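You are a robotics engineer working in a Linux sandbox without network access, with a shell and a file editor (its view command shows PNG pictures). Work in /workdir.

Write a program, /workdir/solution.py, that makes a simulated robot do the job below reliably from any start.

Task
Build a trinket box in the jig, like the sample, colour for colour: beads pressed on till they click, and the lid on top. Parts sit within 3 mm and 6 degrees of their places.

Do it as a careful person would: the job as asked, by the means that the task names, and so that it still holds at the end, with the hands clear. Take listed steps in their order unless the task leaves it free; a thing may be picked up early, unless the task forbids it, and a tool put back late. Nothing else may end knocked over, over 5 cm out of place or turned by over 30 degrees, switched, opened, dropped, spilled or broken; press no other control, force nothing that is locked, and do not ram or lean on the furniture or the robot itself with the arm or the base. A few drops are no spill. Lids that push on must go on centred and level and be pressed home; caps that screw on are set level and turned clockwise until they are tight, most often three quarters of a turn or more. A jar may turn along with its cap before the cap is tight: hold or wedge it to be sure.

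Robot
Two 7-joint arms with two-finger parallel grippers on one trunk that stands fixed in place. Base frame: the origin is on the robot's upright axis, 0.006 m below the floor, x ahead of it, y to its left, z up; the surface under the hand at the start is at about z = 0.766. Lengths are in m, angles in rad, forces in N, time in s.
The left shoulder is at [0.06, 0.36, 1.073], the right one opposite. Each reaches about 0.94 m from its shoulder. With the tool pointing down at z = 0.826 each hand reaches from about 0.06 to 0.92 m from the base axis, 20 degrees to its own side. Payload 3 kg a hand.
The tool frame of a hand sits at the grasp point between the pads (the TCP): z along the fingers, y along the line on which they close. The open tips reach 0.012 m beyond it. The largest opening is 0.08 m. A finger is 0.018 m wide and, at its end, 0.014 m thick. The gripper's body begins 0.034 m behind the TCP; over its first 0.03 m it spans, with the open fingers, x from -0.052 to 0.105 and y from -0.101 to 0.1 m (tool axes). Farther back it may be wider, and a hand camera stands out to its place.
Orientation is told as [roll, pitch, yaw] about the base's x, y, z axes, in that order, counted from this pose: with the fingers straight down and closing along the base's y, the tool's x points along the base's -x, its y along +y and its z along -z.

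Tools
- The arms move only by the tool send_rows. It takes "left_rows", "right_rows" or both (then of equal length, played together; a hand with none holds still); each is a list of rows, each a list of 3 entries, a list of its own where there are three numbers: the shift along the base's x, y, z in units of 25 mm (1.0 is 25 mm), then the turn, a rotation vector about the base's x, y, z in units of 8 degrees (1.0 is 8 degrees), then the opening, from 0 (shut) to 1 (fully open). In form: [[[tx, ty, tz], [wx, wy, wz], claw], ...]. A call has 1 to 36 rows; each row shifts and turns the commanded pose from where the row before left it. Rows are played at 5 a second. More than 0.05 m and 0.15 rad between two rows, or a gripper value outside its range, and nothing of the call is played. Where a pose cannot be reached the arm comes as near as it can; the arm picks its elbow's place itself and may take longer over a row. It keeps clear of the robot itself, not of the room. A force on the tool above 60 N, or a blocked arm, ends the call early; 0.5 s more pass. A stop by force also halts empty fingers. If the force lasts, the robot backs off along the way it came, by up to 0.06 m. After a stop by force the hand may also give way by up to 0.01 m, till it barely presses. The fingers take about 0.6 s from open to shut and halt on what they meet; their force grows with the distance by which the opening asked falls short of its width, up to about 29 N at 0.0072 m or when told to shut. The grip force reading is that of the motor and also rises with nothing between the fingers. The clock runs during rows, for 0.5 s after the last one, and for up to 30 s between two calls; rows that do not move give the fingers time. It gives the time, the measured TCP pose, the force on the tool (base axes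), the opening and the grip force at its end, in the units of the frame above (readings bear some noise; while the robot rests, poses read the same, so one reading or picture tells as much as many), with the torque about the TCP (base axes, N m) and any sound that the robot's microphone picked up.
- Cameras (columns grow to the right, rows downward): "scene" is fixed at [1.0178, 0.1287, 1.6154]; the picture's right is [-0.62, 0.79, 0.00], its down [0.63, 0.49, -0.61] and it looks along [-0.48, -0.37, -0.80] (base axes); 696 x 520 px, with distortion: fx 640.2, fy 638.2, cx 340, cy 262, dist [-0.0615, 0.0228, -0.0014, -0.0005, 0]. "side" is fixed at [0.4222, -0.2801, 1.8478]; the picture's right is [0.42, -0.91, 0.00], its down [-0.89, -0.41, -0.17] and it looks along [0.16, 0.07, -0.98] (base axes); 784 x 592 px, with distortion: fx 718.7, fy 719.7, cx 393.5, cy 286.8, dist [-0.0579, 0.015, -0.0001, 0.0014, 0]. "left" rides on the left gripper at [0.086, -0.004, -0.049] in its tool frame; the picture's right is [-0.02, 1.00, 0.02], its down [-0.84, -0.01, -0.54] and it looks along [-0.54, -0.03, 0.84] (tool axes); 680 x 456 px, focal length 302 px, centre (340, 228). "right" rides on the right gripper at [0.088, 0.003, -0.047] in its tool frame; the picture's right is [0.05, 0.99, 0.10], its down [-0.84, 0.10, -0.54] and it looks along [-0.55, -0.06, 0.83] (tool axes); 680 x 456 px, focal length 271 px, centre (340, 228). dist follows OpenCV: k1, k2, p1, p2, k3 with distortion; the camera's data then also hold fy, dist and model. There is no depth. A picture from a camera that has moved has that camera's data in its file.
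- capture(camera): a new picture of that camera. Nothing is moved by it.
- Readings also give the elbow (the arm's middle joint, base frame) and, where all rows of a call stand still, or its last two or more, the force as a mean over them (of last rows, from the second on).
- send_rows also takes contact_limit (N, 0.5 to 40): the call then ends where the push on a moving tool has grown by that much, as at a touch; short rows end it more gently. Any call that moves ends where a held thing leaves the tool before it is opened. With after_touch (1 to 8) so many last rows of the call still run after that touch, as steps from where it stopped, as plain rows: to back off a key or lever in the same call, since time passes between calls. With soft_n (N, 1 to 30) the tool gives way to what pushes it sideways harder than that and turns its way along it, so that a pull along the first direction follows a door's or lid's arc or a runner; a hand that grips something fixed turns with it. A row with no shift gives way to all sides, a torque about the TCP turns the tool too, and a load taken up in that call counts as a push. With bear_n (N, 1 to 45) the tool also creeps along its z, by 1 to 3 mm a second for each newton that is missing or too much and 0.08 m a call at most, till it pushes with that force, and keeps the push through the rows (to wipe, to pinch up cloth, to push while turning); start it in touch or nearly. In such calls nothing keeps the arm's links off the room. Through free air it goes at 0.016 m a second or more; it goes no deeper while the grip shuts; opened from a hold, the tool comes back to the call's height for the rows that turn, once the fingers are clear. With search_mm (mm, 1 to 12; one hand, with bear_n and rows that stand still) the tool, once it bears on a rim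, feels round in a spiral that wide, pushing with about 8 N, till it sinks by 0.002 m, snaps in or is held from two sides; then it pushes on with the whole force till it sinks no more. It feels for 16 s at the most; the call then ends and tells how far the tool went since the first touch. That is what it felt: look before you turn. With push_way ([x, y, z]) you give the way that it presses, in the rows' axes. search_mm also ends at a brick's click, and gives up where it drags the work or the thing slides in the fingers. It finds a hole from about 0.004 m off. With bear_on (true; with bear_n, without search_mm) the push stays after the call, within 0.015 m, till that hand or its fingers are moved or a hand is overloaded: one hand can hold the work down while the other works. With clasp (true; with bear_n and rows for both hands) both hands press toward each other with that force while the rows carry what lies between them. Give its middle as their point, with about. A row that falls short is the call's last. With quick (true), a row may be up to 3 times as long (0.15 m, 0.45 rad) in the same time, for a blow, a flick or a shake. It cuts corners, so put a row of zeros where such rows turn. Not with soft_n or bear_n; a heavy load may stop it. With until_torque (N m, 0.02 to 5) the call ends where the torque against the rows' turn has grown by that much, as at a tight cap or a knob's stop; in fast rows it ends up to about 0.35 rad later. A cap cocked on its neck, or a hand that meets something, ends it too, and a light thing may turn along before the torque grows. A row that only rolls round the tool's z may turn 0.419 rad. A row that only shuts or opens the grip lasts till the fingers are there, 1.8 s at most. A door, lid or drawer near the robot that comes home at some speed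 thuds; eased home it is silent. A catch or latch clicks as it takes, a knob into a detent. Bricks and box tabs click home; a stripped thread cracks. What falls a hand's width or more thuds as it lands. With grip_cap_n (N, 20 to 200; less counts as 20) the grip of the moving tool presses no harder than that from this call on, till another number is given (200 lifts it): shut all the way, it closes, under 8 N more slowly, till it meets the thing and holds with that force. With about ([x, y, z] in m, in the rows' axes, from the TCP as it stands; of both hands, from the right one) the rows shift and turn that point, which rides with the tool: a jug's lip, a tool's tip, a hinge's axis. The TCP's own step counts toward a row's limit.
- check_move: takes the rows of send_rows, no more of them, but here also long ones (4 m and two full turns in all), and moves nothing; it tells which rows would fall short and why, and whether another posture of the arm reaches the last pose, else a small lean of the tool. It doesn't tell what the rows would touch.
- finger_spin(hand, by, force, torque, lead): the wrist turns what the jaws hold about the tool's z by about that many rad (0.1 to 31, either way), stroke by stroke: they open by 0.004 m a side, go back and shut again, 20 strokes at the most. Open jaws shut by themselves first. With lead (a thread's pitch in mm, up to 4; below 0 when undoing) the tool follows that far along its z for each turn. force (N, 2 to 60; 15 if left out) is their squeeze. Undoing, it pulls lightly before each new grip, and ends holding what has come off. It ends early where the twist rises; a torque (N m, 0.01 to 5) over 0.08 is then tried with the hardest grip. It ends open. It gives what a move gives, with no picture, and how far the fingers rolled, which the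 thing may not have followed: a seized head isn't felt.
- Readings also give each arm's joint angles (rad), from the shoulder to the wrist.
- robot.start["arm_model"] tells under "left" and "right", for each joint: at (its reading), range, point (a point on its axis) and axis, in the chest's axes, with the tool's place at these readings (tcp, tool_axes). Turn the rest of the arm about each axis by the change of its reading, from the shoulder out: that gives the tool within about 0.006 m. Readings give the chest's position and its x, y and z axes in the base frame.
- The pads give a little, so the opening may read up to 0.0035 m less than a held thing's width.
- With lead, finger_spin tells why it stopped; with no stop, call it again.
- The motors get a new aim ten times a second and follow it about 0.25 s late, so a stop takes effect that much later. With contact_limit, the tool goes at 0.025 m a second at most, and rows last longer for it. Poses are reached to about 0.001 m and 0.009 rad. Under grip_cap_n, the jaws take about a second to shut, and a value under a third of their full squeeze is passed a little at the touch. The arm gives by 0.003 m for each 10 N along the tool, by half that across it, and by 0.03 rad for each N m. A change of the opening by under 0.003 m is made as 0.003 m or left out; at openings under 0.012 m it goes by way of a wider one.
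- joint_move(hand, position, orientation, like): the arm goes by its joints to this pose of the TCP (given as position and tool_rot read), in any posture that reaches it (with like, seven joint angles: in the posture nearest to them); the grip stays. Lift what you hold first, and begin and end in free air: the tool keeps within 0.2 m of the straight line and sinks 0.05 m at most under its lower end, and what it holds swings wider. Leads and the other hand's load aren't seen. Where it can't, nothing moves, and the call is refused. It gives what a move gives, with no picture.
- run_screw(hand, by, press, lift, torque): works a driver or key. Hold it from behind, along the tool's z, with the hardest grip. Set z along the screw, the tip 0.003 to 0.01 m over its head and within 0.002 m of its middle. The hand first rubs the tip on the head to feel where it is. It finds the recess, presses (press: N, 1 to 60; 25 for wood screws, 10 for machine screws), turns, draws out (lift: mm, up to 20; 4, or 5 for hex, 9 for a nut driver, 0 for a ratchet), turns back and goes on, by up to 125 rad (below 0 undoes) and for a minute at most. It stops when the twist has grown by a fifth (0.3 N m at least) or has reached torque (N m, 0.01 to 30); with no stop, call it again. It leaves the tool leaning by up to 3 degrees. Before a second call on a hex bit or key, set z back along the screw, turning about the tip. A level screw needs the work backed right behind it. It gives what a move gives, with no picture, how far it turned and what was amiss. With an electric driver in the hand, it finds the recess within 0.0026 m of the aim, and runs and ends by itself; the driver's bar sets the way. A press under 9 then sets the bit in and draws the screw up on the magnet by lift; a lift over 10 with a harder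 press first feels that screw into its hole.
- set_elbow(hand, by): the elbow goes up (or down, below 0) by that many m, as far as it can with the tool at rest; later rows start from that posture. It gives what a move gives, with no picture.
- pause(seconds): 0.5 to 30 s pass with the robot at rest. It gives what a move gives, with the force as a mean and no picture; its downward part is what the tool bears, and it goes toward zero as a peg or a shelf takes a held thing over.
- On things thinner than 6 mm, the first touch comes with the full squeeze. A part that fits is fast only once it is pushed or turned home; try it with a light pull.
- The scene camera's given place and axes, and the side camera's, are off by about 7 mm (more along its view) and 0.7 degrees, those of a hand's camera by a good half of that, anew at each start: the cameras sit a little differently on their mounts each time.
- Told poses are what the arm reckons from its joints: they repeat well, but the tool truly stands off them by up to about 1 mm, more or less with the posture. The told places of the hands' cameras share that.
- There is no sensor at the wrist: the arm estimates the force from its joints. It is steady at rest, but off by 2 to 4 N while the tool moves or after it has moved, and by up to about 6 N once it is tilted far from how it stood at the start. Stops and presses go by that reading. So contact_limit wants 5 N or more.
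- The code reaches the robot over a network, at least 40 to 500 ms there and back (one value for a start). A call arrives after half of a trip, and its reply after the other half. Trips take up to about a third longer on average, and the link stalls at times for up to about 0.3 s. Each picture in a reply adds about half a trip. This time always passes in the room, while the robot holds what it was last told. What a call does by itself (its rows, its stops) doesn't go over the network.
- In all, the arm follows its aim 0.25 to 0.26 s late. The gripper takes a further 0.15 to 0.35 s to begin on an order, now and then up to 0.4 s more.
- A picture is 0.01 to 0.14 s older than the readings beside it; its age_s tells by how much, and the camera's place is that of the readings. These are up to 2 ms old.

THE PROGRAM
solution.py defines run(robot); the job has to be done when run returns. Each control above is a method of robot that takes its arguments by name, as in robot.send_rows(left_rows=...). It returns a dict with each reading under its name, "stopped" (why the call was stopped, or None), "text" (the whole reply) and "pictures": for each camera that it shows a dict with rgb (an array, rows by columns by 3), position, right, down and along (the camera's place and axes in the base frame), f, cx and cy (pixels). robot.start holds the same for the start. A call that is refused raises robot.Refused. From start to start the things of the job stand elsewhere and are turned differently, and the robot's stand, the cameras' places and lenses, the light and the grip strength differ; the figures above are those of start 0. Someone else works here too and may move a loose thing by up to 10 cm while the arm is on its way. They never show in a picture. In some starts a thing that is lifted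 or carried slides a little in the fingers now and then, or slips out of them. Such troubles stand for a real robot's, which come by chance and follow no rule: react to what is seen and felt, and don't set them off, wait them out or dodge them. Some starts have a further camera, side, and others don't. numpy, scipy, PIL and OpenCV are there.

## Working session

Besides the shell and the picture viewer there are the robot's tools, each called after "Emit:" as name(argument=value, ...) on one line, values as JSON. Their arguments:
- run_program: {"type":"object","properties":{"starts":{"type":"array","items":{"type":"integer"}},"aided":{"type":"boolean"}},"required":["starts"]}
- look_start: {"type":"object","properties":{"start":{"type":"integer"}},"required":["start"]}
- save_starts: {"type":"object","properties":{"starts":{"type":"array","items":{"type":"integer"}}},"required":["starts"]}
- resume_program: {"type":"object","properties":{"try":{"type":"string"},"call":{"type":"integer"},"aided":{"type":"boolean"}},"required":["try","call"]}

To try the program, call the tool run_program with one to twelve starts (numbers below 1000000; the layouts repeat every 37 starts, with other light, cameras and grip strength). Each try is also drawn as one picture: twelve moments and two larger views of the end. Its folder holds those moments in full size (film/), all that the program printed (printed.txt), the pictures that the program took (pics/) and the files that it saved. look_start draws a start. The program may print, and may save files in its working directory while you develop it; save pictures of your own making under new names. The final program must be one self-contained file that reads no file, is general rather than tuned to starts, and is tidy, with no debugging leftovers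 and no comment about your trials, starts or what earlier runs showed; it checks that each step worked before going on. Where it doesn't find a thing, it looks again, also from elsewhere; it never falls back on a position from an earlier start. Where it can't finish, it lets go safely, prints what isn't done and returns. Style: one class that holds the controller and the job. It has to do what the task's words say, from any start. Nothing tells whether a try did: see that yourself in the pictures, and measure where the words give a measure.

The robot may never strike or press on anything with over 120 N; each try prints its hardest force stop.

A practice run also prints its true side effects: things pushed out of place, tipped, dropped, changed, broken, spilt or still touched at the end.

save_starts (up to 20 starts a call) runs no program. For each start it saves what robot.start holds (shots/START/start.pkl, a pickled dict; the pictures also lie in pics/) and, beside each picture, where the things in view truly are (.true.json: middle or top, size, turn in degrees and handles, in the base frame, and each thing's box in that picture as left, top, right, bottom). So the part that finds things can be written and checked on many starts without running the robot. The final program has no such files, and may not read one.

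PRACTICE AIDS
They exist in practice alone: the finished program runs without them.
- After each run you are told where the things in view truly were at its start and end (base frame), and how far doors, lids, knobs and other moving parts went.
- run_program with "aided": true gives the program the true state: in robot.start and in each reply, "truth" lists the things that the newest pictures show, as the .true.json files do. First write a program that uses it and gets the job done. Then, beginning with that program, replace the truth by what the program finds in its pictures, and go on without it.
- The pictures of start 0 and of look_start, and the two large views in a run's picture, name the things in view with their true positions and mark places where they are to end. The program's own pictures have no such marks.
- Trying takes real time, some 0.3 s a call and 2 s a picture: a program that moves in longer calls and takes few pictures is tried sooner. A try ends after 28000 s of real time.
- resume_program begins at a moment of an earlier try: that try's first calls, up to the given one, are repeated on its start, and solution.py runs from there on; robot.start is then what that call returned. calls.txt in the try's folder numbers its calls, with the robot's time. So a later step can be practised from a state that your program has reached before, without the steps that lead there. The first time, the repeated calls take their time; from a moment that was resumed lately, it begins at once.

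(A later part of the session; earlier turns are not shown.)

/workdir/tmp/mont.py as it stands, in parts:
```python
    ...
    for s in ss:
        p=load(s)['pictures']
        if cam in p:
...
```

View /workdir/runs/003_start3/pics/000_scene.png

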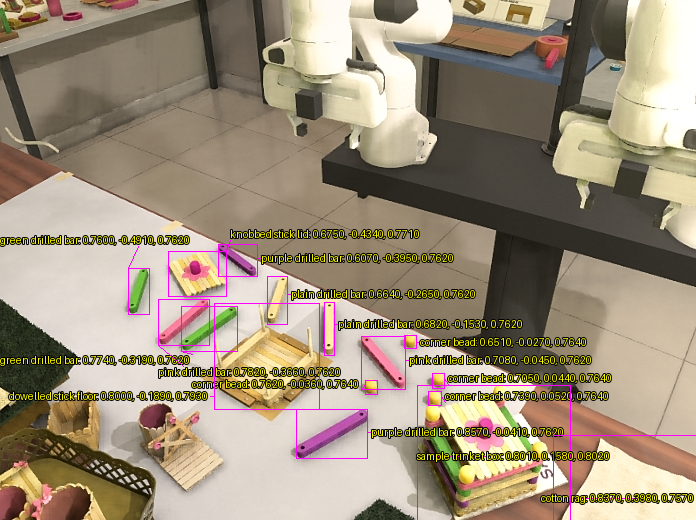

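```bash
cd /workdir; cat > tmp/tr.py <<'E'
import json,glob,pickle
def things(s):
    seen={}
    for f in glob.glob(f'/workdir/shots/{s}/pics/*.true.json'):
        for t in json.load(open(f))['things']:
            seen[(t['name'],tuple(t.get('centre',t.get('top',[]))))]=t
    return list(seen.values())
def load(s): return pickle.load(open(f'/workdir/shots/{s}/start.pkl','rb'))
E
cd tmp; python3 - <<'E'
from tr import *
import cv2,numpy as np
ims=[]
for s in range(25):
    T=things(s); d=load(s)
    sm=[t for t in T if 'sample' in t['name']]; fl=[t for t in T if 'floor' in t['name']]
    P=np.array([t['centre'] for t in T if any(k in t['name'] for k in('bar','bead','lid'))])
    print(s,len(P),[ (t['centre'],t['yaw'],t['size']) for t in sm],[(t['centre'],t['yaw']) for t in fl],P.min(0),P.max(0),[t['name'] for t in T if not any(k in t['name'] for k in('bar','bead','lid','sample','floor'))],[t['tilt'] for t in T if t.get('tilt')])
    for t in json.load(open(f'/workdir/shots/{s}/pics/000_scene.true.json'))['things']:
        if 'sample' in t['name']:
            l,tp,r,b=t['box']; im=d['pictures']['scene']['rgb'][max(tp,0):b,max(l,0):r,::-1]
            im=cv2.resize(im,(380,380),interpolation=cv2.INTER_CUBIC); cv2.putText(im,str(s),(10,30),0,1,(0,0,255),2); ims.append(im)
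while len(ims)%5: ims.append(ims[0]*0)
cv2.imwrite('m.png',np.vstack([np.hstack(ims[i:i+5]) for i in range(0,len(ims),5)]))
E
```

```text
0 13 [([0.637, 0.111, 0.814], -89.0, [0.12, 0.16, 0.095])] [] [ 0.5   -0.588  0.772] [0.701 0.011 0.781] ['rubber stamp', 'cotton rag'] []
1 13 [([0.707, 0.149, 0.795], -99.0, [0.113, 0.151, 0.09])] [([0.708, -0.196, 0.786], -96.0)] [ 0.545 -0.511  0.756] [0.748 0.024 0.764] ['cotton rag'] []
2 13 [([0.733, 0.214, 0.809], -85.0, [0.112, 0.15, 0.089])] [] [ 0.598 -0.527  0.77 ] [0.82  0.086 0.779] [] []
3 13 [([0.801, 0.158, 0.802], -132.0, [0.116, 0.155, 0.092])] [([0.8, -0.189, 0.793], -96.0)] [ 0.607 -0.491  0.762] [0.857 0.052 0.771] ['cotton rag'] []
4 13 [([0.751, 0.242, 0.803], -83.0, [0.112, 0.149, 0.089])] [] [ 0.619 -0.458  0.764] [0.887 0.138 0.772] [] []
5 13 [([0.617, 0.196, 0.806], -97.0, [0.116, 0.155, 0.093])] [([0.679, -0.148, 0.797], -85.0)] [ 0.51  -0.433  0.766] [0.775 0.097 0.775] [] []
6 13 [([0.718, 0.248, 0.809], -81.0, [0.12, 0.16, 0.095])] [([0.777, -0.099, 0.799], -86.0)] [ 0.587 -0.405  0.767] [0.82  0.15  0.776] [] []
7 13 [([0.647, 0.158, 0.798], -84.0, [0.113, 0.151, 0.09])] [([0.694, -0.195, 0.789], -87.0)] [ 0.53  -0.527  0.759] [0.782 0.062 0.767] ['cotton rag'] []
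8 13 [([0.631, 0.293, 0.801], -85.0, [0.113, 0.15, 0.09])] [([0.665, -0.057, 0.792], -89.0)] [ 0.499 -0.393  0.762] [0.73  0.231 0.77 ] ['pen stand with a star'] []
9 13 [([0.744, 0.161, 0.811], -96.0, [0.113, 0.151, 0.09])] [([0.779, -0.179, 0.801], -91.0)] [ 0.637 -0.47   0.771] [0.85  0.052 0.78 ] [] []
10 13 [([0.606, 0.196, 0.801], -93.0, [0.115, 0.154, 0.092])] [([0.682, -0.155, 0.791], -84.0)] [ 0.483 -0.463  0.76 ] [0.767 0.088 0.769] ['turf offcut'] []
11 13 [([0.807, 0.223, 0.804], -56.0, [0.111, 0.148, 0.088])] [] [ 0.649 -0.473  0.765] [0.881 0.069 0.773] [] []
12 13 [([0.75, 0.029, 0.813], -99.0, [0.119, 0.159, 0.095])] [([0.744, -0.315, 0.803], -97.0)] [ 0.583 -0.633  0.772] [ 0.801 -0.057  0.781] ['cotton rag'] []
13 13 [] [] [ 0.644 -0.478  0.775] [0.821 0.097 0.784] [] []
14 13 [([0.79, 0.198, 0.806], -84.0, [0.112, 0.15, 0.089])] [] [ 0.62  -0.509  0.767] [0.828 0.099 0.776] [] []
15 13 [([0.643, 0.253, 0.81], -75.0, [0.12, 0.16, 0.095])] [([0.722, -0.081, 0.801], -84.0)] [ 0.531 -0.399  0.769] [0.803 0.158 0.778] ['cotton rag'] []
16 13 [] [] [ 0.611 -0.441  0.773] [0.835 0.082 0.781] [] []
17 13 [([0.758, 0.334, 0.807], -73.0, [0.118, 0.157, 0.094])] [([0.829, -0.007, 0.797], -85.0)] [ 0.622 -0.313  0.766] [0.888 0.256 0.775] [] []
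18 13 [([0.63, 0.192, 0.795], -81.0, [0.111, 0.148, 0.088])] [([0.659, -0.15, 0.786], -91.0)] [ 0.491 -0.51   0.756] [0.741 0.09  0.764] ['square stick pot'] []
19 13 [] [([0.789, -0.212, 0.792], -93.0)] [ 0.632 -0.572  0.761] [0.829 0.028 0.77 ] [] []
20 13 [([0.728, 0.273, 0.81], -64.0, [0.112, 0.149, 0.089])] [([0.766, -0.082, 0.8], -89.0)] [ 0.594 -0.441  0.771] [0.847 0.172 0.779] ['turf offcut'] []
21 13 [([0.648, 0.121, 0.804], -36.0, [0.111, 0.149, 0.089])] [([0.664, -0.229, 0.795], -94.0)] [ 0.509 -0.558  0.766] [0.743 0.001 0.774] [] []
22 13 [] [([0.719, -0.165, 0.803], -91.0)] [ 0.556 -0.478  0.772] [0.776 0.098 0.781] [] []
23 13 [([0.671, 0.152, 0.804], -87.0, [0.112, 0.149, 0.089])] [([0.714, -0.186, 0.795], -86.0)] [ 0.532 -0.475  0.765] [0.76  0.044 0.774] ['cotton rag'] []
24 13 [([0.798, 0.089, 0.805], -99.0, [0.111, 0.148, 0.088])] [] [ 0.637 -0.552  0.766] [ 0.818 -0.045  0.775] [] []
```

View /workdir/tmp/m.png

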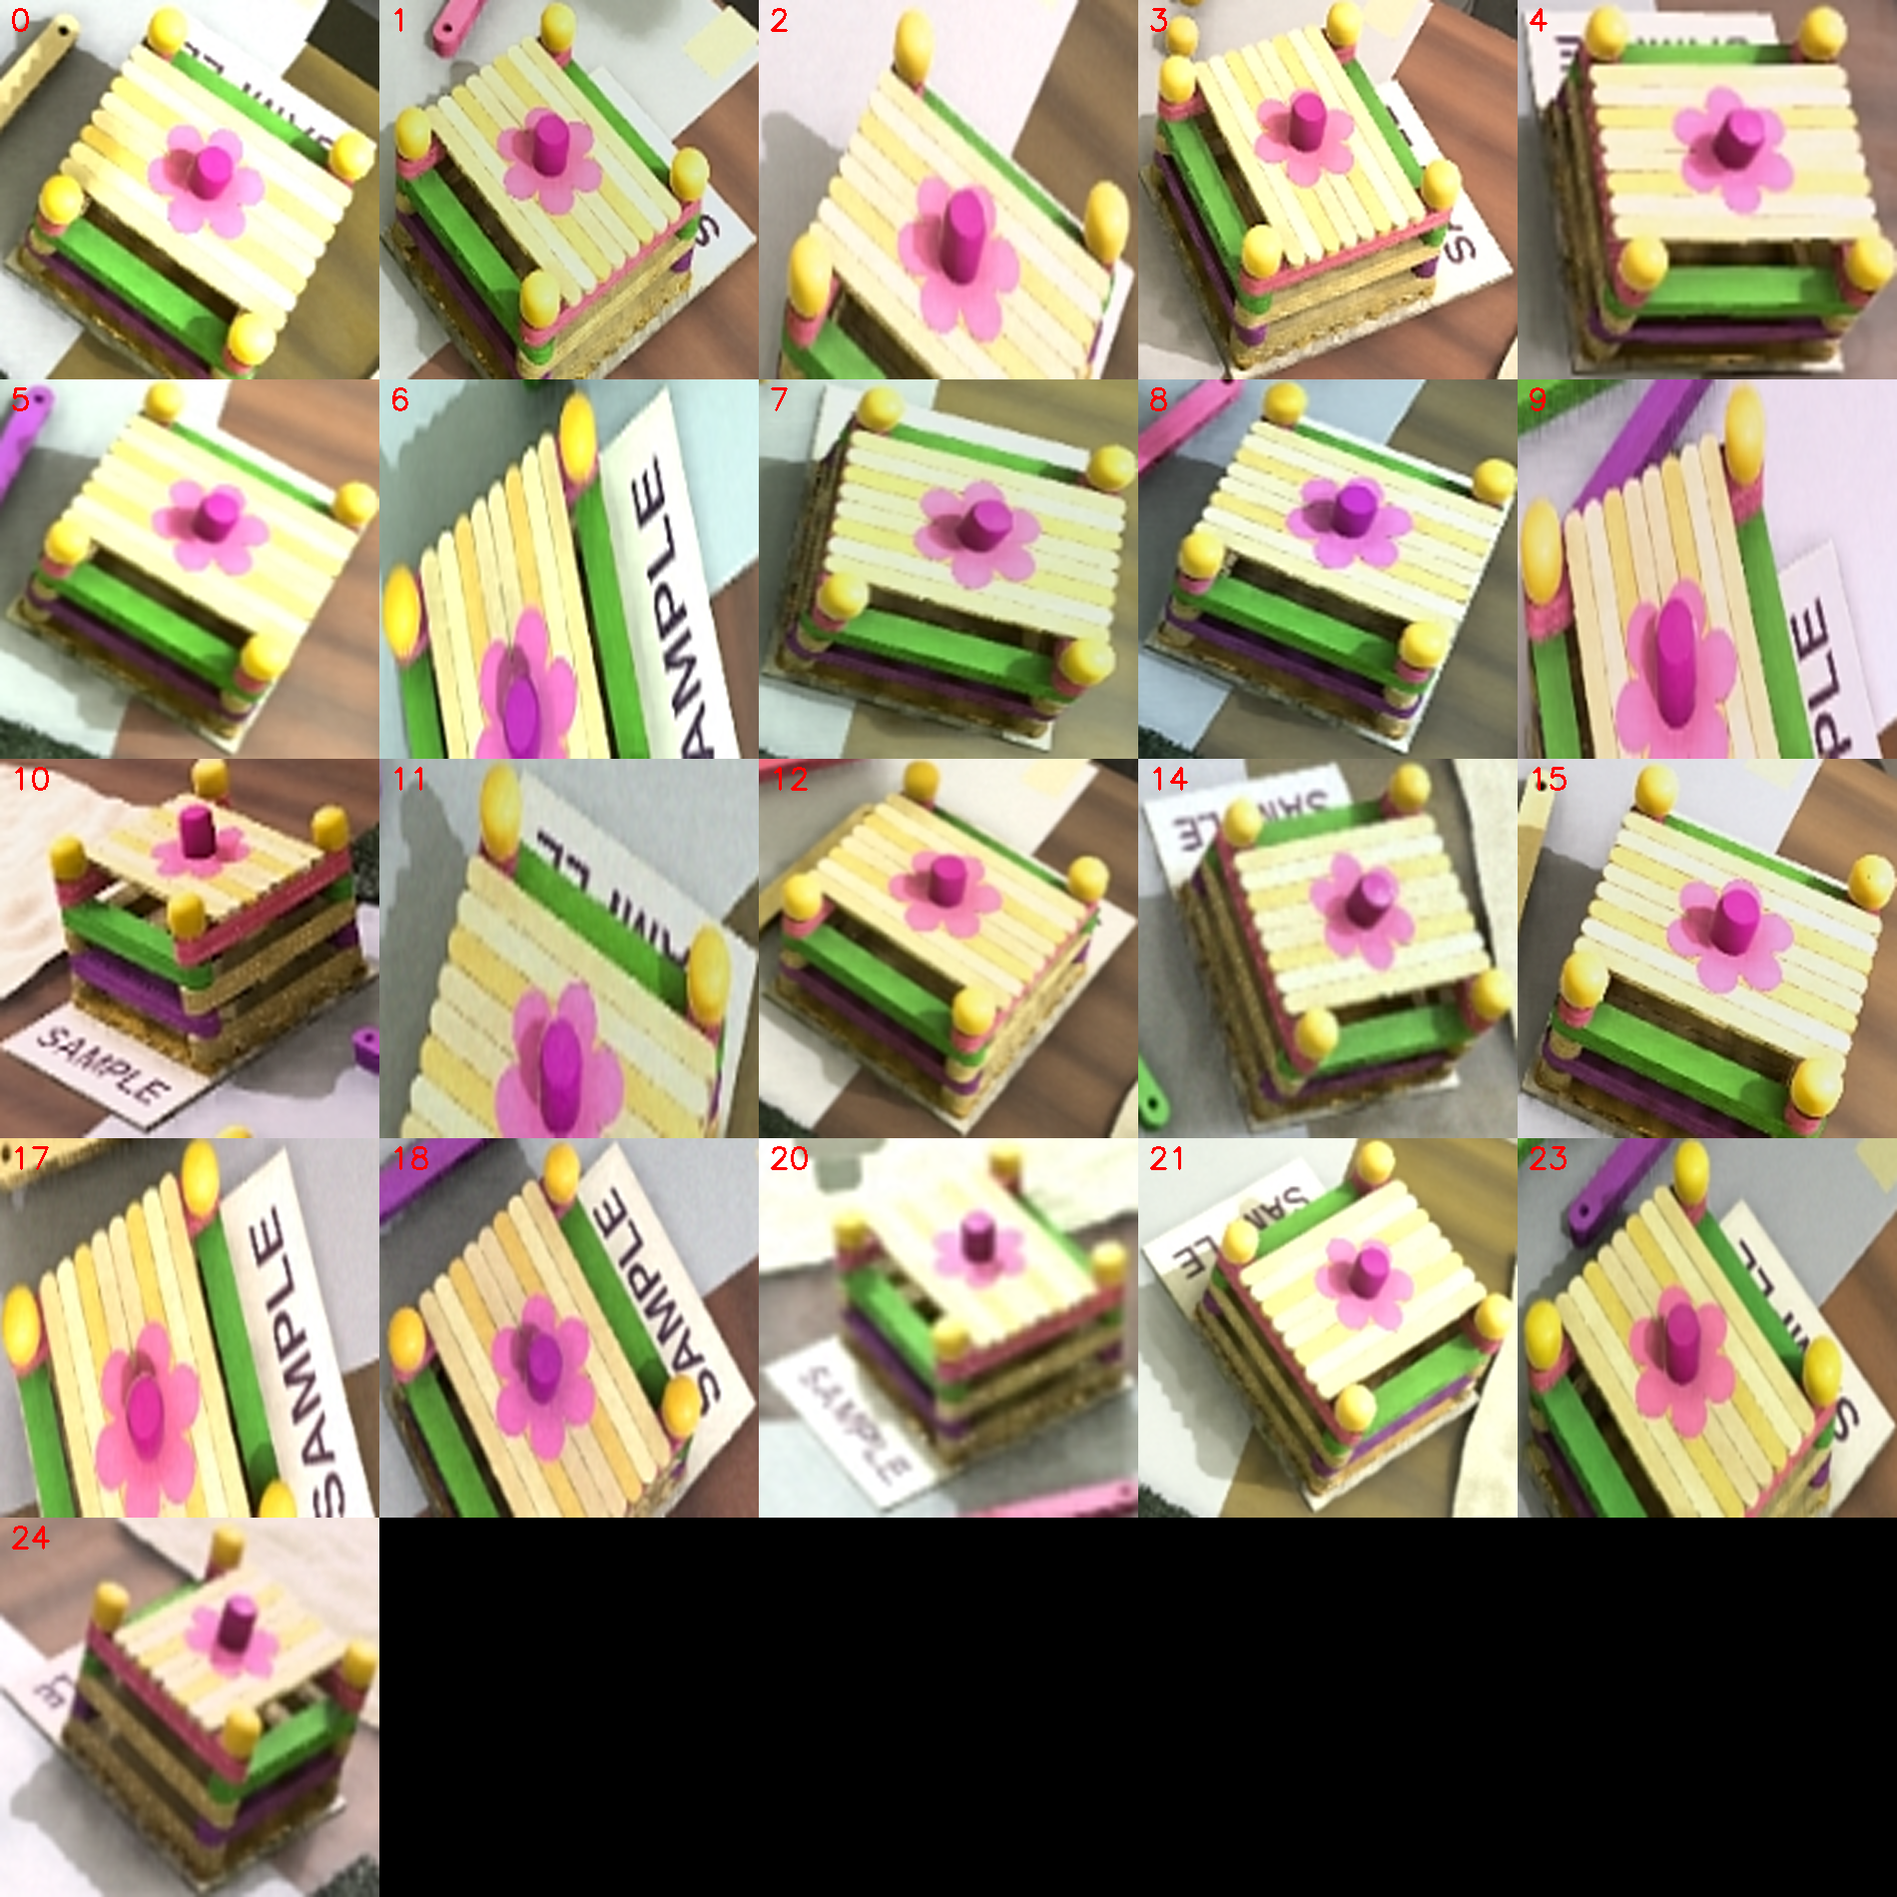

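```bash
cd /workdir; cat > solution.py <<'E'
import numpy as np, pickle, time
from scipy.spatial.transform import Rotation as Rot
R0=np.diag([-1.,1,-1])
class C:
    def __init__(s,robot):
        s.r=robot; s.last=robot.start; s.claw={'left':1.,'right':1.}; s.log=[]
    def pose(s,h):
        return np.array(s.last[h+'_position']), Rot.from_euler('xyz',s.last[h+'_tool_rot']).as_matrix()@R0
    def move(s,h,p,R=None,step=0.04,**kw):
        p0,Ra=s.pose(h)
        if R is None: R=Ra
        d=np.array(p)-p0; w=Rot.from_matrix(R@Ra.T).as_rotvec()
        n=int(max(1,np.ceil(np.linalg.norm(d)/step),np.ceil(np.linalg.norm(w)/0.14)))
        rows=[[list(d/n/0.025),list(w/n/np.radians(8)),s.claw[h]]]*n
        s.last=s.r.send_rows(**{h+'_rows':rows},**kw)
        print(h,np.round(p,4),s.last[h+'_position'],s.last[h+'_tool_rot'],s.last['stopped'],s.last['clock'],s.last[h+'_ft_force'],s.last[h+'_finger_gap'],list(s.last['pictures']))
    def cap(s,h):
        o=s.r.capture(camera=h); s.log.append(o); return o
def Y(yaw,pitch=0): return Rot.from_euler('yz',[pitch,yaw],degrees=True).as_matrix()@R0
def run(robot):
    c=C(robot); T=robot.start['truth']; print(T)
    if isinstance(T,dict): T=T['things']
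    fl=[t for t in T if 'floor' in t['name']][0]; z0=fl['foot_top_z'][0]; J=np.array(fl['centre']); J[2]=z0
    h='right'
    c.move('left',[0.45,0.4,1.05])
    print(c.last['text']); print(c.last.keys())
    for yaw in (0,60,120,0,-60):
        c.move(h,J+Y(yaw)@[-0.02,0,0]+[0,0,0.13],Y(yaw)); o=c.cap(h)
    print(o['text']); print(o.keys())
    c.move(h,J+[0,0,0.10],Y(fl['yaw']+90)); c.cap(h)
    for nm in ('lid','bead','purple'):
        t=min([t for t in T if nm in t['name']],key=lambda t:t['centre'][1]); p=np.array(t['centre']); p[2]=z0
        yaw=(t['yaw']+90)%180-90
        c.move(h,p+[0,0,0.12],Y(yaw)); c.cap(h)
        c.move(h,p+Y(yaw)@[-0.02,0,0]+[0,0,0.05],Y(yaw)); c.cap(h)
        if nm!='purple': c.move(h,p+[0,0,0.12],Y(yaw))
    c.claw[h]=0.4
    c.move(h,p+[0,0,0.03]); c.cap(h)
    c.move(h,p+[0,0,0.005],contact_limit=6,step=0.002); print(c.last['text'])
    c.move(h,p+[0,0,0.014]); c.cap(h)
    c.claw[h]=0
    c.move(h,p+[0,0,0.014]); print(c.last['text'])
    c.last=robot.pause(seconds=1); c.cap(h)
    c.move(h,p+[0,0,0.12]); c.cap(h); print(c.last['text'])
    R=Y(fl['yaw']+180)
    c.move(h,J+R@[0,0.049,0]+[0,0,0.12],R); c.cap(h)
    c.move(h,J+R@[0,0.049,0]+[0,0,0.095],R); c.cap(h); c.cap('scene')
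    pickle.dump(c.log,open('log.pkl','wb'))
E
```

```text
(no output)
```

Emit:
run_program(starts=[5], aided=true)

```text
start 5: the program ran to its end; ended at 45 s after 42 calls; force stops 0; side effects: tb bar01 is still touched; picture: runs/004_start5/film.png
truly, at the start (base frame, m): purple drilled bar middle [0.615, 0.097, 0.766], turned 179.0 degrees; purple drilled bar middle [0.627, -0.341, 0.766], turned -25.0 degrees; plain drilled bar middle [0.669, -0.003, 0.766], turned -14.0 degrees; plain drilled bar middle [0.775, -0.417, 0.766], turned 139.0 degrees; green drilled bar middle [0.588, 0.063, 0.766], turned -175.0 degrees; green drilled bar middle [0.565, -0.081, 0.766], turned -98.0 degrees; pink drilled bar middle [0.72, -0.252, 0.766], turned -13.0 degrees; pink drilled bar middle [0.647, -0.049, 0.766], turned 6.0 degrees; knobbed stick lid middle [0.601, -0.433, 0.775], turned 15.0 degrees; corner bead middle [0.51, 0.09, 0.768], turned 101.0 degrees; corner bead middle [0.521, -0.284, 0.768], turned -155.0 degrees; corner bead middle [0.624, -0.29, 0.768], turned 161.0 degrees; corner bead middle [0.556, -0.27, 0.768], turned -38.0 degrees; sample trinket box middle [0.617, 0.196, 0.806], turned -97.0 degrees; dowelled stick floor middle [0.679, -0.148, 0.797], turned -85.0 degrees
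truly, at the end (base frame, m): purple drilled bar middle [0.615, 0.097, 0.766], turned 179.0 degrees; purple drilled bar middle [0.629, -0.153, 0.846], turned 95.0 degrees; plain drilled bar middle [0.669, -0.003, 0.766], turned -14.0 degrees; plain drilled bar middle [0.775, -0.417, 0.766], turned 139.0 degrees; green drilled bar middle [0.588, 0.063, 0.766], turned -175.0 degrees; green drilled bar middle [0.565, -0.081, 0.766], turned -98.0 degrees; pink drilled bar middle [0.72, -0.252, 0.766], turned -13.0 degrees; pink drilled bar middle [0.647, -0.049, 0.766], turned 6.0 degrees; knobbed stick lid middle [0.601, -0.433, 0.775], turned 15.0 degrees; corner bead middle [0.51, 0.09, 0.768], turned 101.0 degrees; corner bead middle [0.521, -0.284, 0.768], turned -155.0 degrees; corner bead middle [0.624, -0.29, 0.768], turned 161.0 degrees; corner bead middle [0.556, -0.27, 0.768], turned -38.0 degrees; dowelled stick floor middle [0.679, -0.148, 0.797], turned -85.0 degrees; pen stand with a star middle [0.883, -0.121, 0.801], turned -153.0 degrees; cotton rag middle [0.604, 0.435, 0.761], its own corners [[0.436, 0.541, 0.761], [0.492, 0.287, 0.762], [0.752, 0.336, 0.761], [0.698, 0.59, 0.762]], 100% lying open
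 [0.3019, -0.3542, 1.292]
right joints allow a turn about the tool's z of: [2.269, -4.887]
chest position: [0.0001, -0.0001, 1.0729]
chest axes: [[1.0, 0.0, 0.0], [0.0, 1.0, 0.0], [0.0, 0.0, 1.0]]
stopped in row 11 (right hand): the force on the tool changed by as much as was asked; the commanded pose now lies on the row's line, as far along as the tool got
right [ 0.627 -0.341  0.774] [0.6262, -0.3404, 0.7738] [0.003, 0.0, -0.438] None 35.1 [1.4, -0.3, 1.4] 0.032 []
right [ 0.627 -0.341  0.774] [0.6273, -0.3417, 0.774] [0.003, -0.002, -0.438] None 36.7 [2.2, 0.1, 1.6] 0.0122 []
clock: 36.7
left_position: [0.4506, 0.3999, 1.0493]
left_tool_rot: [0.0, -0.002, 0.002]
left_ft_force: [0.9, -0.6, 2.3]
left_torque: [-0.06, 0.13, 0.14]
left_finger_gap: 0.0799
left_finger_force: 0.1
left_joint angles: [0.215, -0.473, -0.304, 2.587, -0.161, 1.012, 0.03]
left_elbow: [-0.007, 0.4, 1.39]
right_position: [0.6273, -0.3417, 0.774]
right_tool_rot: [0.003, -0.002, -0.438]
right_ft_force: [2.2, 0.1, 1.6]
right_torque: [-0.02, 0.26, -0.04]
right_finger_gap: 0.0122
right_finger_force: 68.2
right_joint angles: [0.019, 0.576, 0.012, 2.128, -0.01, 0.436, 0.475]
right_elbow: [0.3011, -0.3539, 1.2931]
right joints allow a turn about the tool's z of: [2.269, -4.887]
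chest position: [0.0001, -0.0001, 1.0729]
chest axes: [[1.0, 0.0, 0.0], [0.0, 1.0, 0.0], [0.0, 0.0, 1.0]]
right [ 0.627 -0.341  0.88 ] [0.6269, -0.3409, 0.88] [0.002, 0.0, -0.437] None 39.7 [2.1, 0.2, -0.7] 0.0122 []
clock: 39.7
left_position: [0.4508, 0.3998, 1.0492]
left_tool_rot: [0.0, -0.002, 0.002]
left_ft_force: [0.6, -1.3, 0.8]
left_torque: [0.17, 0.11, 0.13]
left_finger_gap: 0.0799
left_finger_force: 0.0
left_joint angles: [0.215, -0.473, -0.304, 2.587, -0.161, 1.012, 0.03]
left_elbow: [-0.007, 0.4, 1.39]
right_position: [0.6269, -0.3409, 0.88]
right_tool_rot: [0.002, 0.0, -0.437]
right_ft_force: [2.1, 0.2, -0.7]
right_torque: [0.03, 0.1, 0.03]
right_finger_gap: 0.0122
right_finger_force: 67.7
right_joint angles: [0.021, 0.335, 0.012, 2.161, -0.003, 0.646, 0.471]
right_elbow: [0.242, -0.3551, 1.3439]
right joints allow a turn about the tool's z of: [2.269, -4.712]
chest position: [0.0003, -0.0002, 1.0729]
chest axes: [[1.0, 0.0, -0.0002], [0.0, 1.0, 0.0001], [0.0002, -0.0001, 1.0]]
right [ 0.6302 -0.1523  0.88  ] [0.6307, -0.1518, 0.8802] [-0.007, -0.002, 1.656] None 43.4 [0.1, 2.3, 0.0] 0.0122 []
right [ 0.6302 -0.1523  0.855 ] [0.6296, -0.1523, 0.8545] [0.004, 0.002, 1.656] None 44.4 [1.8, 2.6, 0.8] 0.0122 []
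```

```bash
cd /workdir/runs/004_start5; ls . pics; grep -E '^(right|left) \[' printed.txt; grep -E 'dict_keys' printed.txt; head -c 600 printed.txt; cat calls.txt | head -8
cat > /workdir/tmp/mp.py <<'E'
import sys,cv2,numpy as np,glob
# mp.py cols scale files...
cols=int(sys.argv[1]); sc=float(sys.argv[2]); ims=[]
for f in sys.argv[3:]:
    im=cv2.imread(f); im=cv2.resize(im,(int(680*sc),int(456*sc)),interpolation=cv2.INTER_AREA if sc<1 else cv2.INTER_CUBIC)
    cv2.putText(im,f.split('/')[-1],(5,18),0,0.6,(0,0,255),2); ims.append(im)
while len(ims)%cols: ims.append(ims[0]*0)
cv2.imwrite('/workdir/tmp/m.png',np.vstack([np.hstack(ims[i:i+cols]) for i in range(0,len(ims),cols)]))
E
python3 /workdir/tmp/mp.py 2 1 $(ls pics/*right.png | sed -n 2,7p)
```

```text
.:
calls.txt
film
film.png
log.pkl
pics
printed.txt
solution.py

pics:
000_left.json
000_left.png
000_right.json
000_right.png
000_scene.json
000_scene.png
000_side.json
000_side.png
003_right.json
003_right.png
006_right.json
006_right.png
008_right.json
008_right.png
011_right.json
011_right.png
013_right.json
013_right.png
015_right.json
015_right.png
018_right.json
018_right.png
020_right.json
020_right.png
024_right.json
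024_right.png
026_right.json
026_right.png
029_right.json
029_right.png
031_right.json
031_right.png
034_right.json
034_right.png
037_right.json
037_right.png
041_right.json
041_right.png
043_right.json
043_right.png
046_right.json
046_right.png
048_right.json
048_right.png
049_scene.json
049_scene.png
left [0.45 0.4  1.05] [0.4499, 0.4003, 1.0499] [-0.003, -0.002, 0.002] None 2.4 [0.1, -0.8, 1.9] 0.0799 []
right [ 0.699 -0.148  0.89 ] [0.6989, -0.1478, 0.8898] [-0.002, 0.001, -0.001] None 4.6 [1.9, 0.8, 1.9] 0.0799 []
right [ 0.689  -0.1307  0.89  ] [0.6895, -0.1315, 0.8899] [0.003, 0.002, 1.049] None 7.0 [0.6, 1.6, 0.5] 0.0799 []
right [ 0.669  -0.1307  0.89  ] [0.6683, -0.1306, 0.8898] [0.0, -0.002, 2.1] None 9.3 [2.1, 1.1, 1.2] 0.0799 []
right [ 0.699 -0.148  0.89 ] [0.6989, -0.1479, 0.8904] [0.0, -0.002, -0.007] None 13.5 [0.2, 1.0, -0.9] 0.0799 []
right [ 0.689  -0.1653  0.89  ] [0.6893, -0.1658, 0.8901] [-0.005, 0.0, -1.049] None 15.9 [2.4, 2.3, -0.1] 0.0799 []
right [ 0.679 -0.148  0.86 ] [0.6794, -0.1474, 0.8597] [0.002, 0.002, 0.089] None 18.4 [0.6, 0.9, -0.4] 0.0799 []
right [ 0.601 -0.433  0.88 ] [0.6006, -0.4336, 0.8799] [0.007, -0.004, 0.258] None 20.8 [1.8, 2.2, -0.2] 0.0799 []
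right [ 0.6203 -0.4278  0.81  ] [0.6208, -0.4279, 0.8114] [-0.004, 0.0, 0.265] None 22.0 [1.6, 2.0, 2.4] 0.0799 []
right [ 0.601 -0.433  0.88 ] [0.6003, -0.4318, 0.8784] [-0.004, 0.0, 0.267] None 23.2 [1.1, 1.6, 1.2] 0.0799 []
right [ 0.624 -0.29   0.88 ] [0.6241, -0.2911, 0.8809] [0.007, 0.002, -0.337] None 25.1 [1.1, 0.8, 1.6] 0.0799 []
right [ 0.6429 -0.2965  0.81  ] [0.6432, -0.2959, 0.8102] [-0.004, 0.0, -0.335] None 26.3 [1.9, 1.4, 0.8] 0.0799 []
right [ 0.624 -0.29   0.88 ] [0.6234, -0.2897, 0.8788] [-0.003, -0.002, -0.327] None 27.5 [1.6, 1.1, -0.4] 0.0799 []
right [ 0.627 -0.341  0.88 ] [0.6277, -0.3407, 0.8807] [0.002, 0.002, -0.435] None 28.5 [1.2, 2.9, 1.2] 0.0799 []
right [ 0.6451 -0.3495  0.81  ] [0.645, -0.3502, 0.8103] [0.002, 0.004, -0.435] None 29.8 [1.3, 1.5, 2.3] 0.0799 []
right [ 0.627 -0.341  0.79 ] [0.6272, -0.3412, 0.7902] [0.004, 0.0, -0.438] None 31.3 [2.1, 0.9, 0.9] 0.032 []
right [ 0.627 -0.341  0.765] [0.6272, -0.3411, 0.7724] [0.002, 0.0, -0.436] stopped in row 11 (right hand): the force on the tool changed by as much as was asked; the commanded pose now lies on the row's line, as far along as the tool got 34.3 [0.9, 0.0, 1.9] 0.032 []
right [ 0.627 -0.341  0.774] [0.6262, -0.3404, 0.7738] [0.003, 0.0, -0.438] None 35.1 [1.4, -0.3, 1.4] 0.032 []
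right [ 0.627 -0.341  0.774] [0.6273, -0.3417, 0.774] [0.003, -0.002, -0.438] None 36.7 [2.2, 0.1, 1.6] 0.0122 []
right [ 0.627 -0.341  0.88 ] [0.6269, -0.3409, 0.88] [0.002, 0.0, -0.437] None 39.7 [2.1, 0.2, -0.7] 0.0122 []
right [ 0.6302 -0.1523  0.88  ] [0.6307, -0.1518, 0.8802] [-0.007, -0.002, 1.656] None 43.4 [0.1, 2.3, 0.0] 0.0122 []
right [ 0.6302 -0.1523  0.855 ] [0.6296, -0.1523, 0.8545] [0.004, 0.002, 1.656] None 44.4 [1.8, 2.6, 0.8] 0.0122 []
dict_keys(['stopped', 'text', 'clock', 'left_position', 'left_tool_rot', 'left_ft_force', 'left_torque', 'left_finger_gap', 'left_finger_force', 'left_joint angles', 'left_elbow', 'right_position', 'right_tool_rot', 'right_ft_force', 'right_torque', 'right_finger_gap', 'right_finger_force', 'right_joint angles', 'right_elbow', "left joints allow a turn about the tool's z of", 'chest position', 'chest axes', 'truth', 'pictures'])
dict_keys(['stopped', 'text', 'taken', 'truth', 'pictures'])
[{'name': 'purple drilled bar', 'centre': [0.615, 0.097, 0.766], 'size': [0.11, 0.014, 0.012], 'yaw': 179.0, 'tilt': 0, 'foot_top_z': [0.76, 0.772]}, {'name': 'purple drilled bar', 'centre': [0.627, -0.341, 0.766], 'size': [0.11, 0.014, 0.012], 'yaw': -25.0, 'tilt': 0, 'foot_top_z': [0.76, 0.772]}, {'name': 'plain drilled bar', 'centre': [0.669, -0.003, 0.766], 'size': [0.11, 0.014, 0.012], 'yaw': -14.0, 'tilt': 0, 'foot_top_z': [0.76, 0.772]}, {'name': 'plain drilled bar', 'centre': [0.775, -0.417, 0.766], 'size': [0.11, 0.014, 0.012], 'yaw': 139.0, 'tilt': 0, 'foot_top_z': [0.76, 0.772]}, {'1 2.4 s send_rows
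2 4.6 s send_rows
3 4.7 s capture
4 7.0 s send_rows
5 7.1 s capture
6 9.3 s send_rows
7 9.5 s capture
8 13.5 s send_rows
```

View /workdir/tmp/m.png

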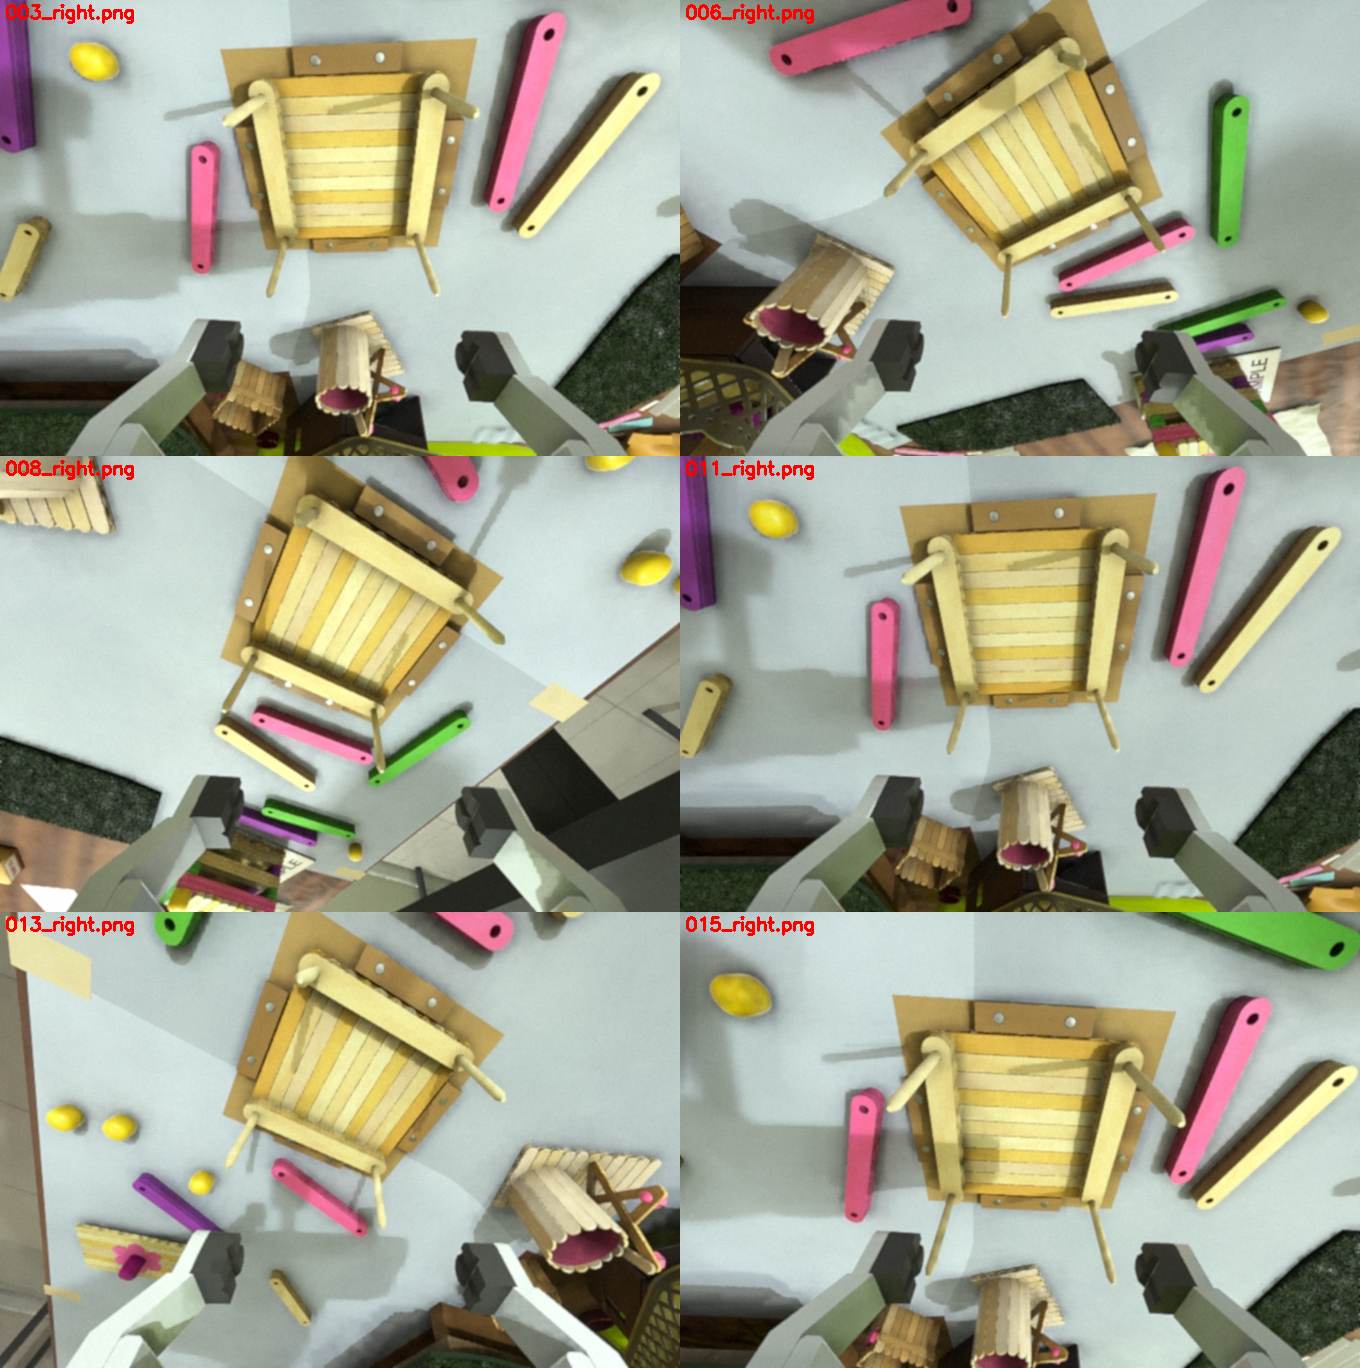

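```bash
cd /workdir/runs/004_start5; python3 /workdir/tmp/mp.py 2 1 pics/020_right.png pics/026_right.png pics/031_right.png pics/037_right.png pics/041_right.png pics/043_right.png pics/048_right.png pics/049_scene.png
```

```text
(no output)
```

View /workdir/tmp/m.png

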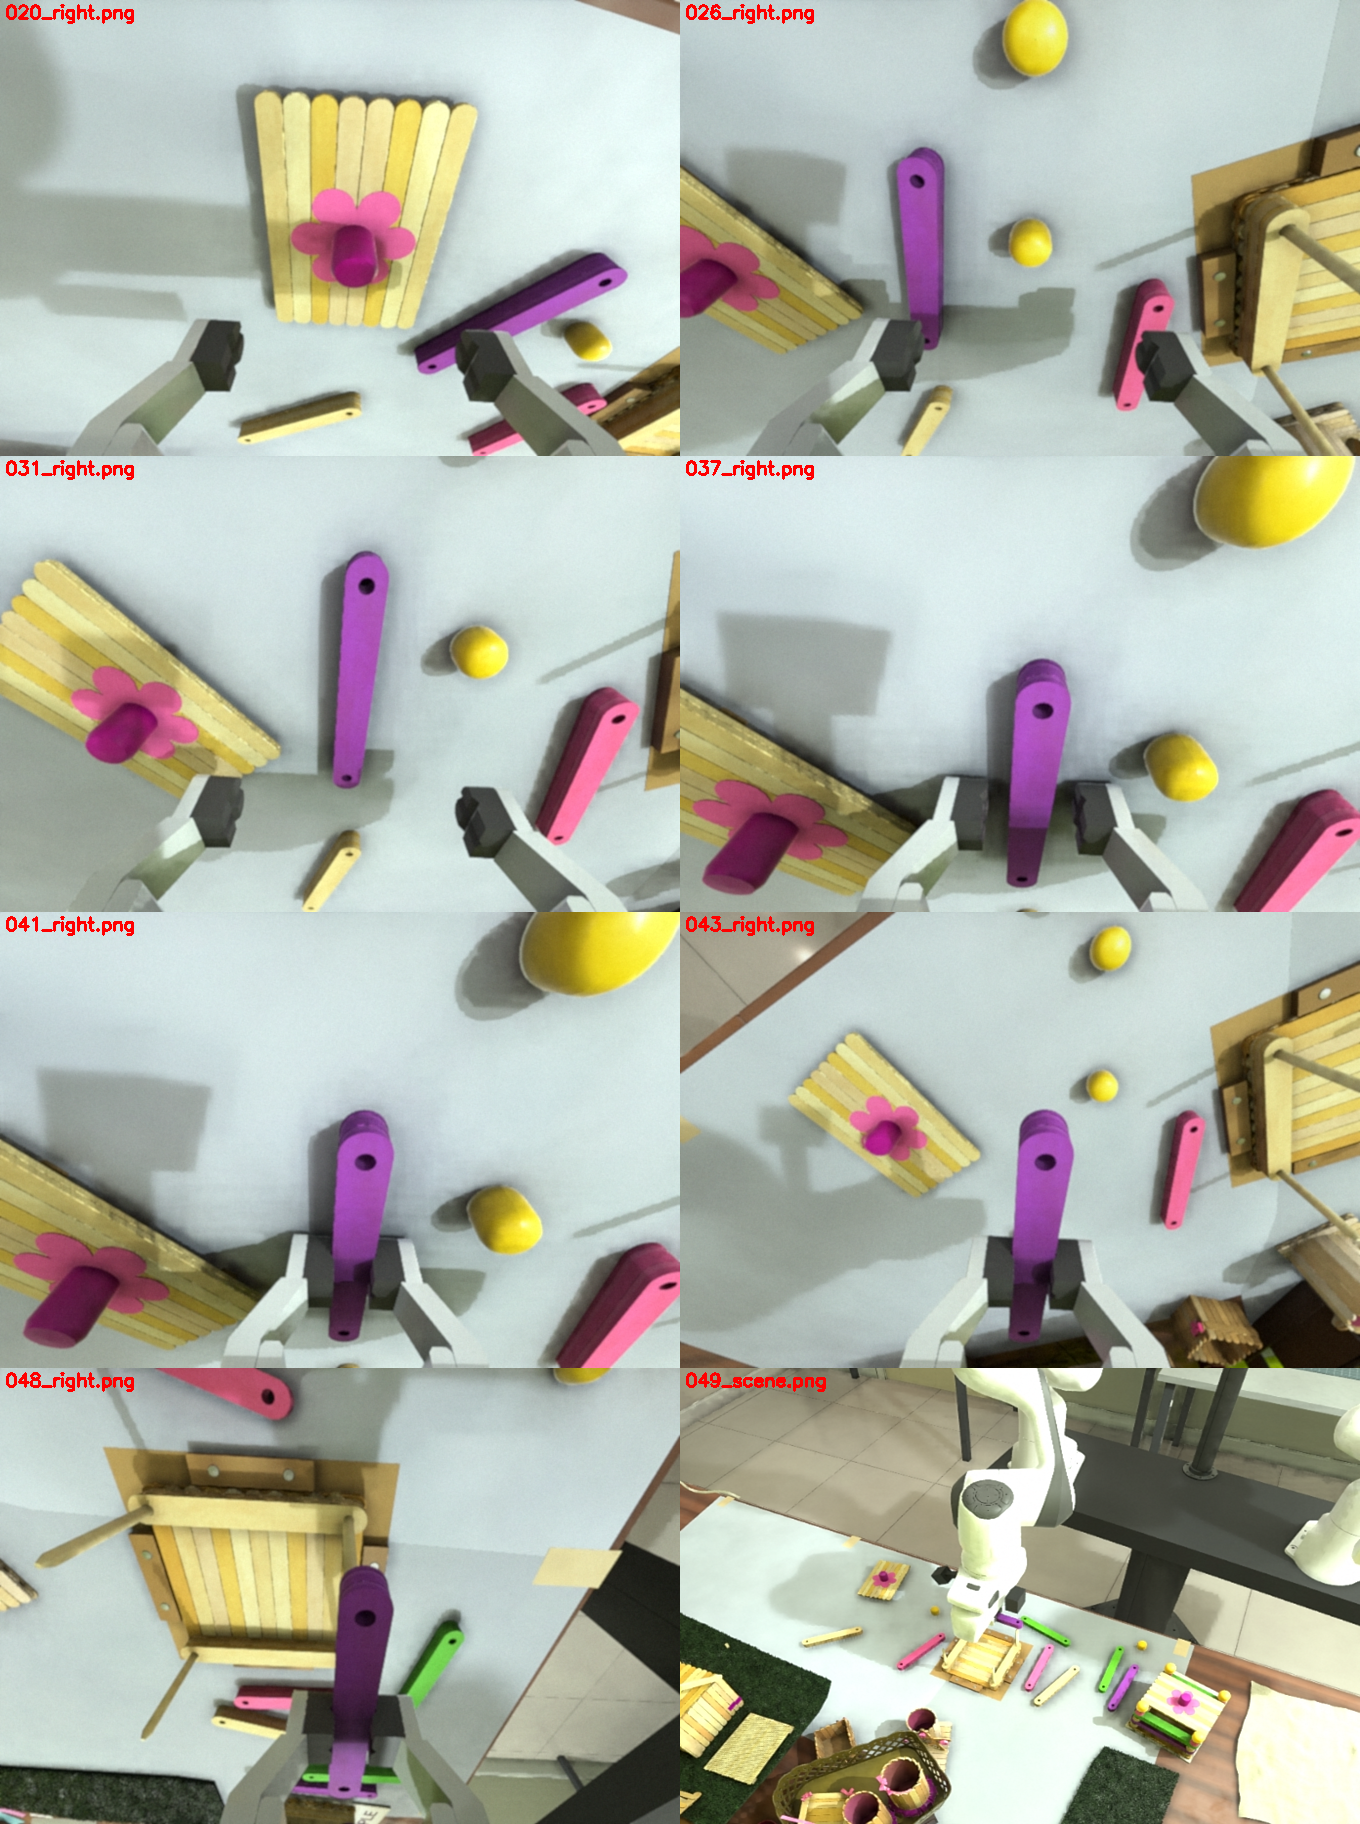

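```bash
cd /workdir/tmp; cat >> tr.py <<'E'
import numpy as np, cv2
def proj(p,X):
    X=np.asarray(X,float); R=np.array([p['right'],p['down'],p['along']]); c=(X-p['position'])@R.T
    z=np.maximum(c[...,2],1e-6); x=c[...,0]/z; y=c[...,1]/z
    if 'dist' in p:
        k1,k2,p1,p2,k3=p['dist']; r2=x*x+y*y; k=1+k1*r2+k2*r2**2+k3*r2**3
        x,y=x*k+2*p1*x*y+p2*(r2+2*x*x), y*k+p1*(r2+2*y*y)+2*p2*x*y
    return np.stack([p['f']*x+p['cx'],p.get('fy',p['f'])*y+p['cy']],-1)
def top(p,z,x0,x1,y0,y1,res):
    xs=np.arange(x1,x0,-res); ys=np.arange(y1,y0,-res)
    G=np.stack(list(np.meshgrid(xs,ys,indexing='ij'))+[np.full((len(xs),len(ys)),z)],-1)
    uv=proj(p,G).astype(np.float32)
    return cv2.remap(p['rgb'],uv[...,0],uv[...,1],cv2.INTER_LINEAR)
E
python3 - <<'E'
from tr import *
ims=[]
for s in (0,2,4,11,13,14,16,24,17):
    d=load(s); z=things(s)[0]['foot_top_z'][0]
    im=top(d['pictures']['side'],z+0.004,0.45,1.05,-0.65,0.45,0.0017)[:,:,::-1].copy()
    for x in np.arange(0.5,1.05,0.1): cv2.line(im,(0,int((1.05-x)/0.0017)),(2000,int((1.05-x)/0.0017)),(255,0,0),1); cv2.putText(im,'%.1f'%x,(0,int((1.05-x)/0.0017)),0,0.5,(255,0,0),1)
    for y in np.arange(-0.3,0.05,0.1): cv2.line(im,(int((0.45-y)/0.0017),0),(int((0.45-y)/0.0017),1000),(255,0,0),1); cv2.putText(im,'%.1f'%y,(int((0.45-y)/0.0017),340),0,0.5,(255,0,0),1)
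    cv2.putText(im,str(s),(40,30),0,1,(0,0,255),2); ims.append(im)
cv2.imwrite('m.png',np.vstack([np.hstack(ims[i:i+3]) for i in range(0,9,3)]))
E
```

```text
(no output)
```

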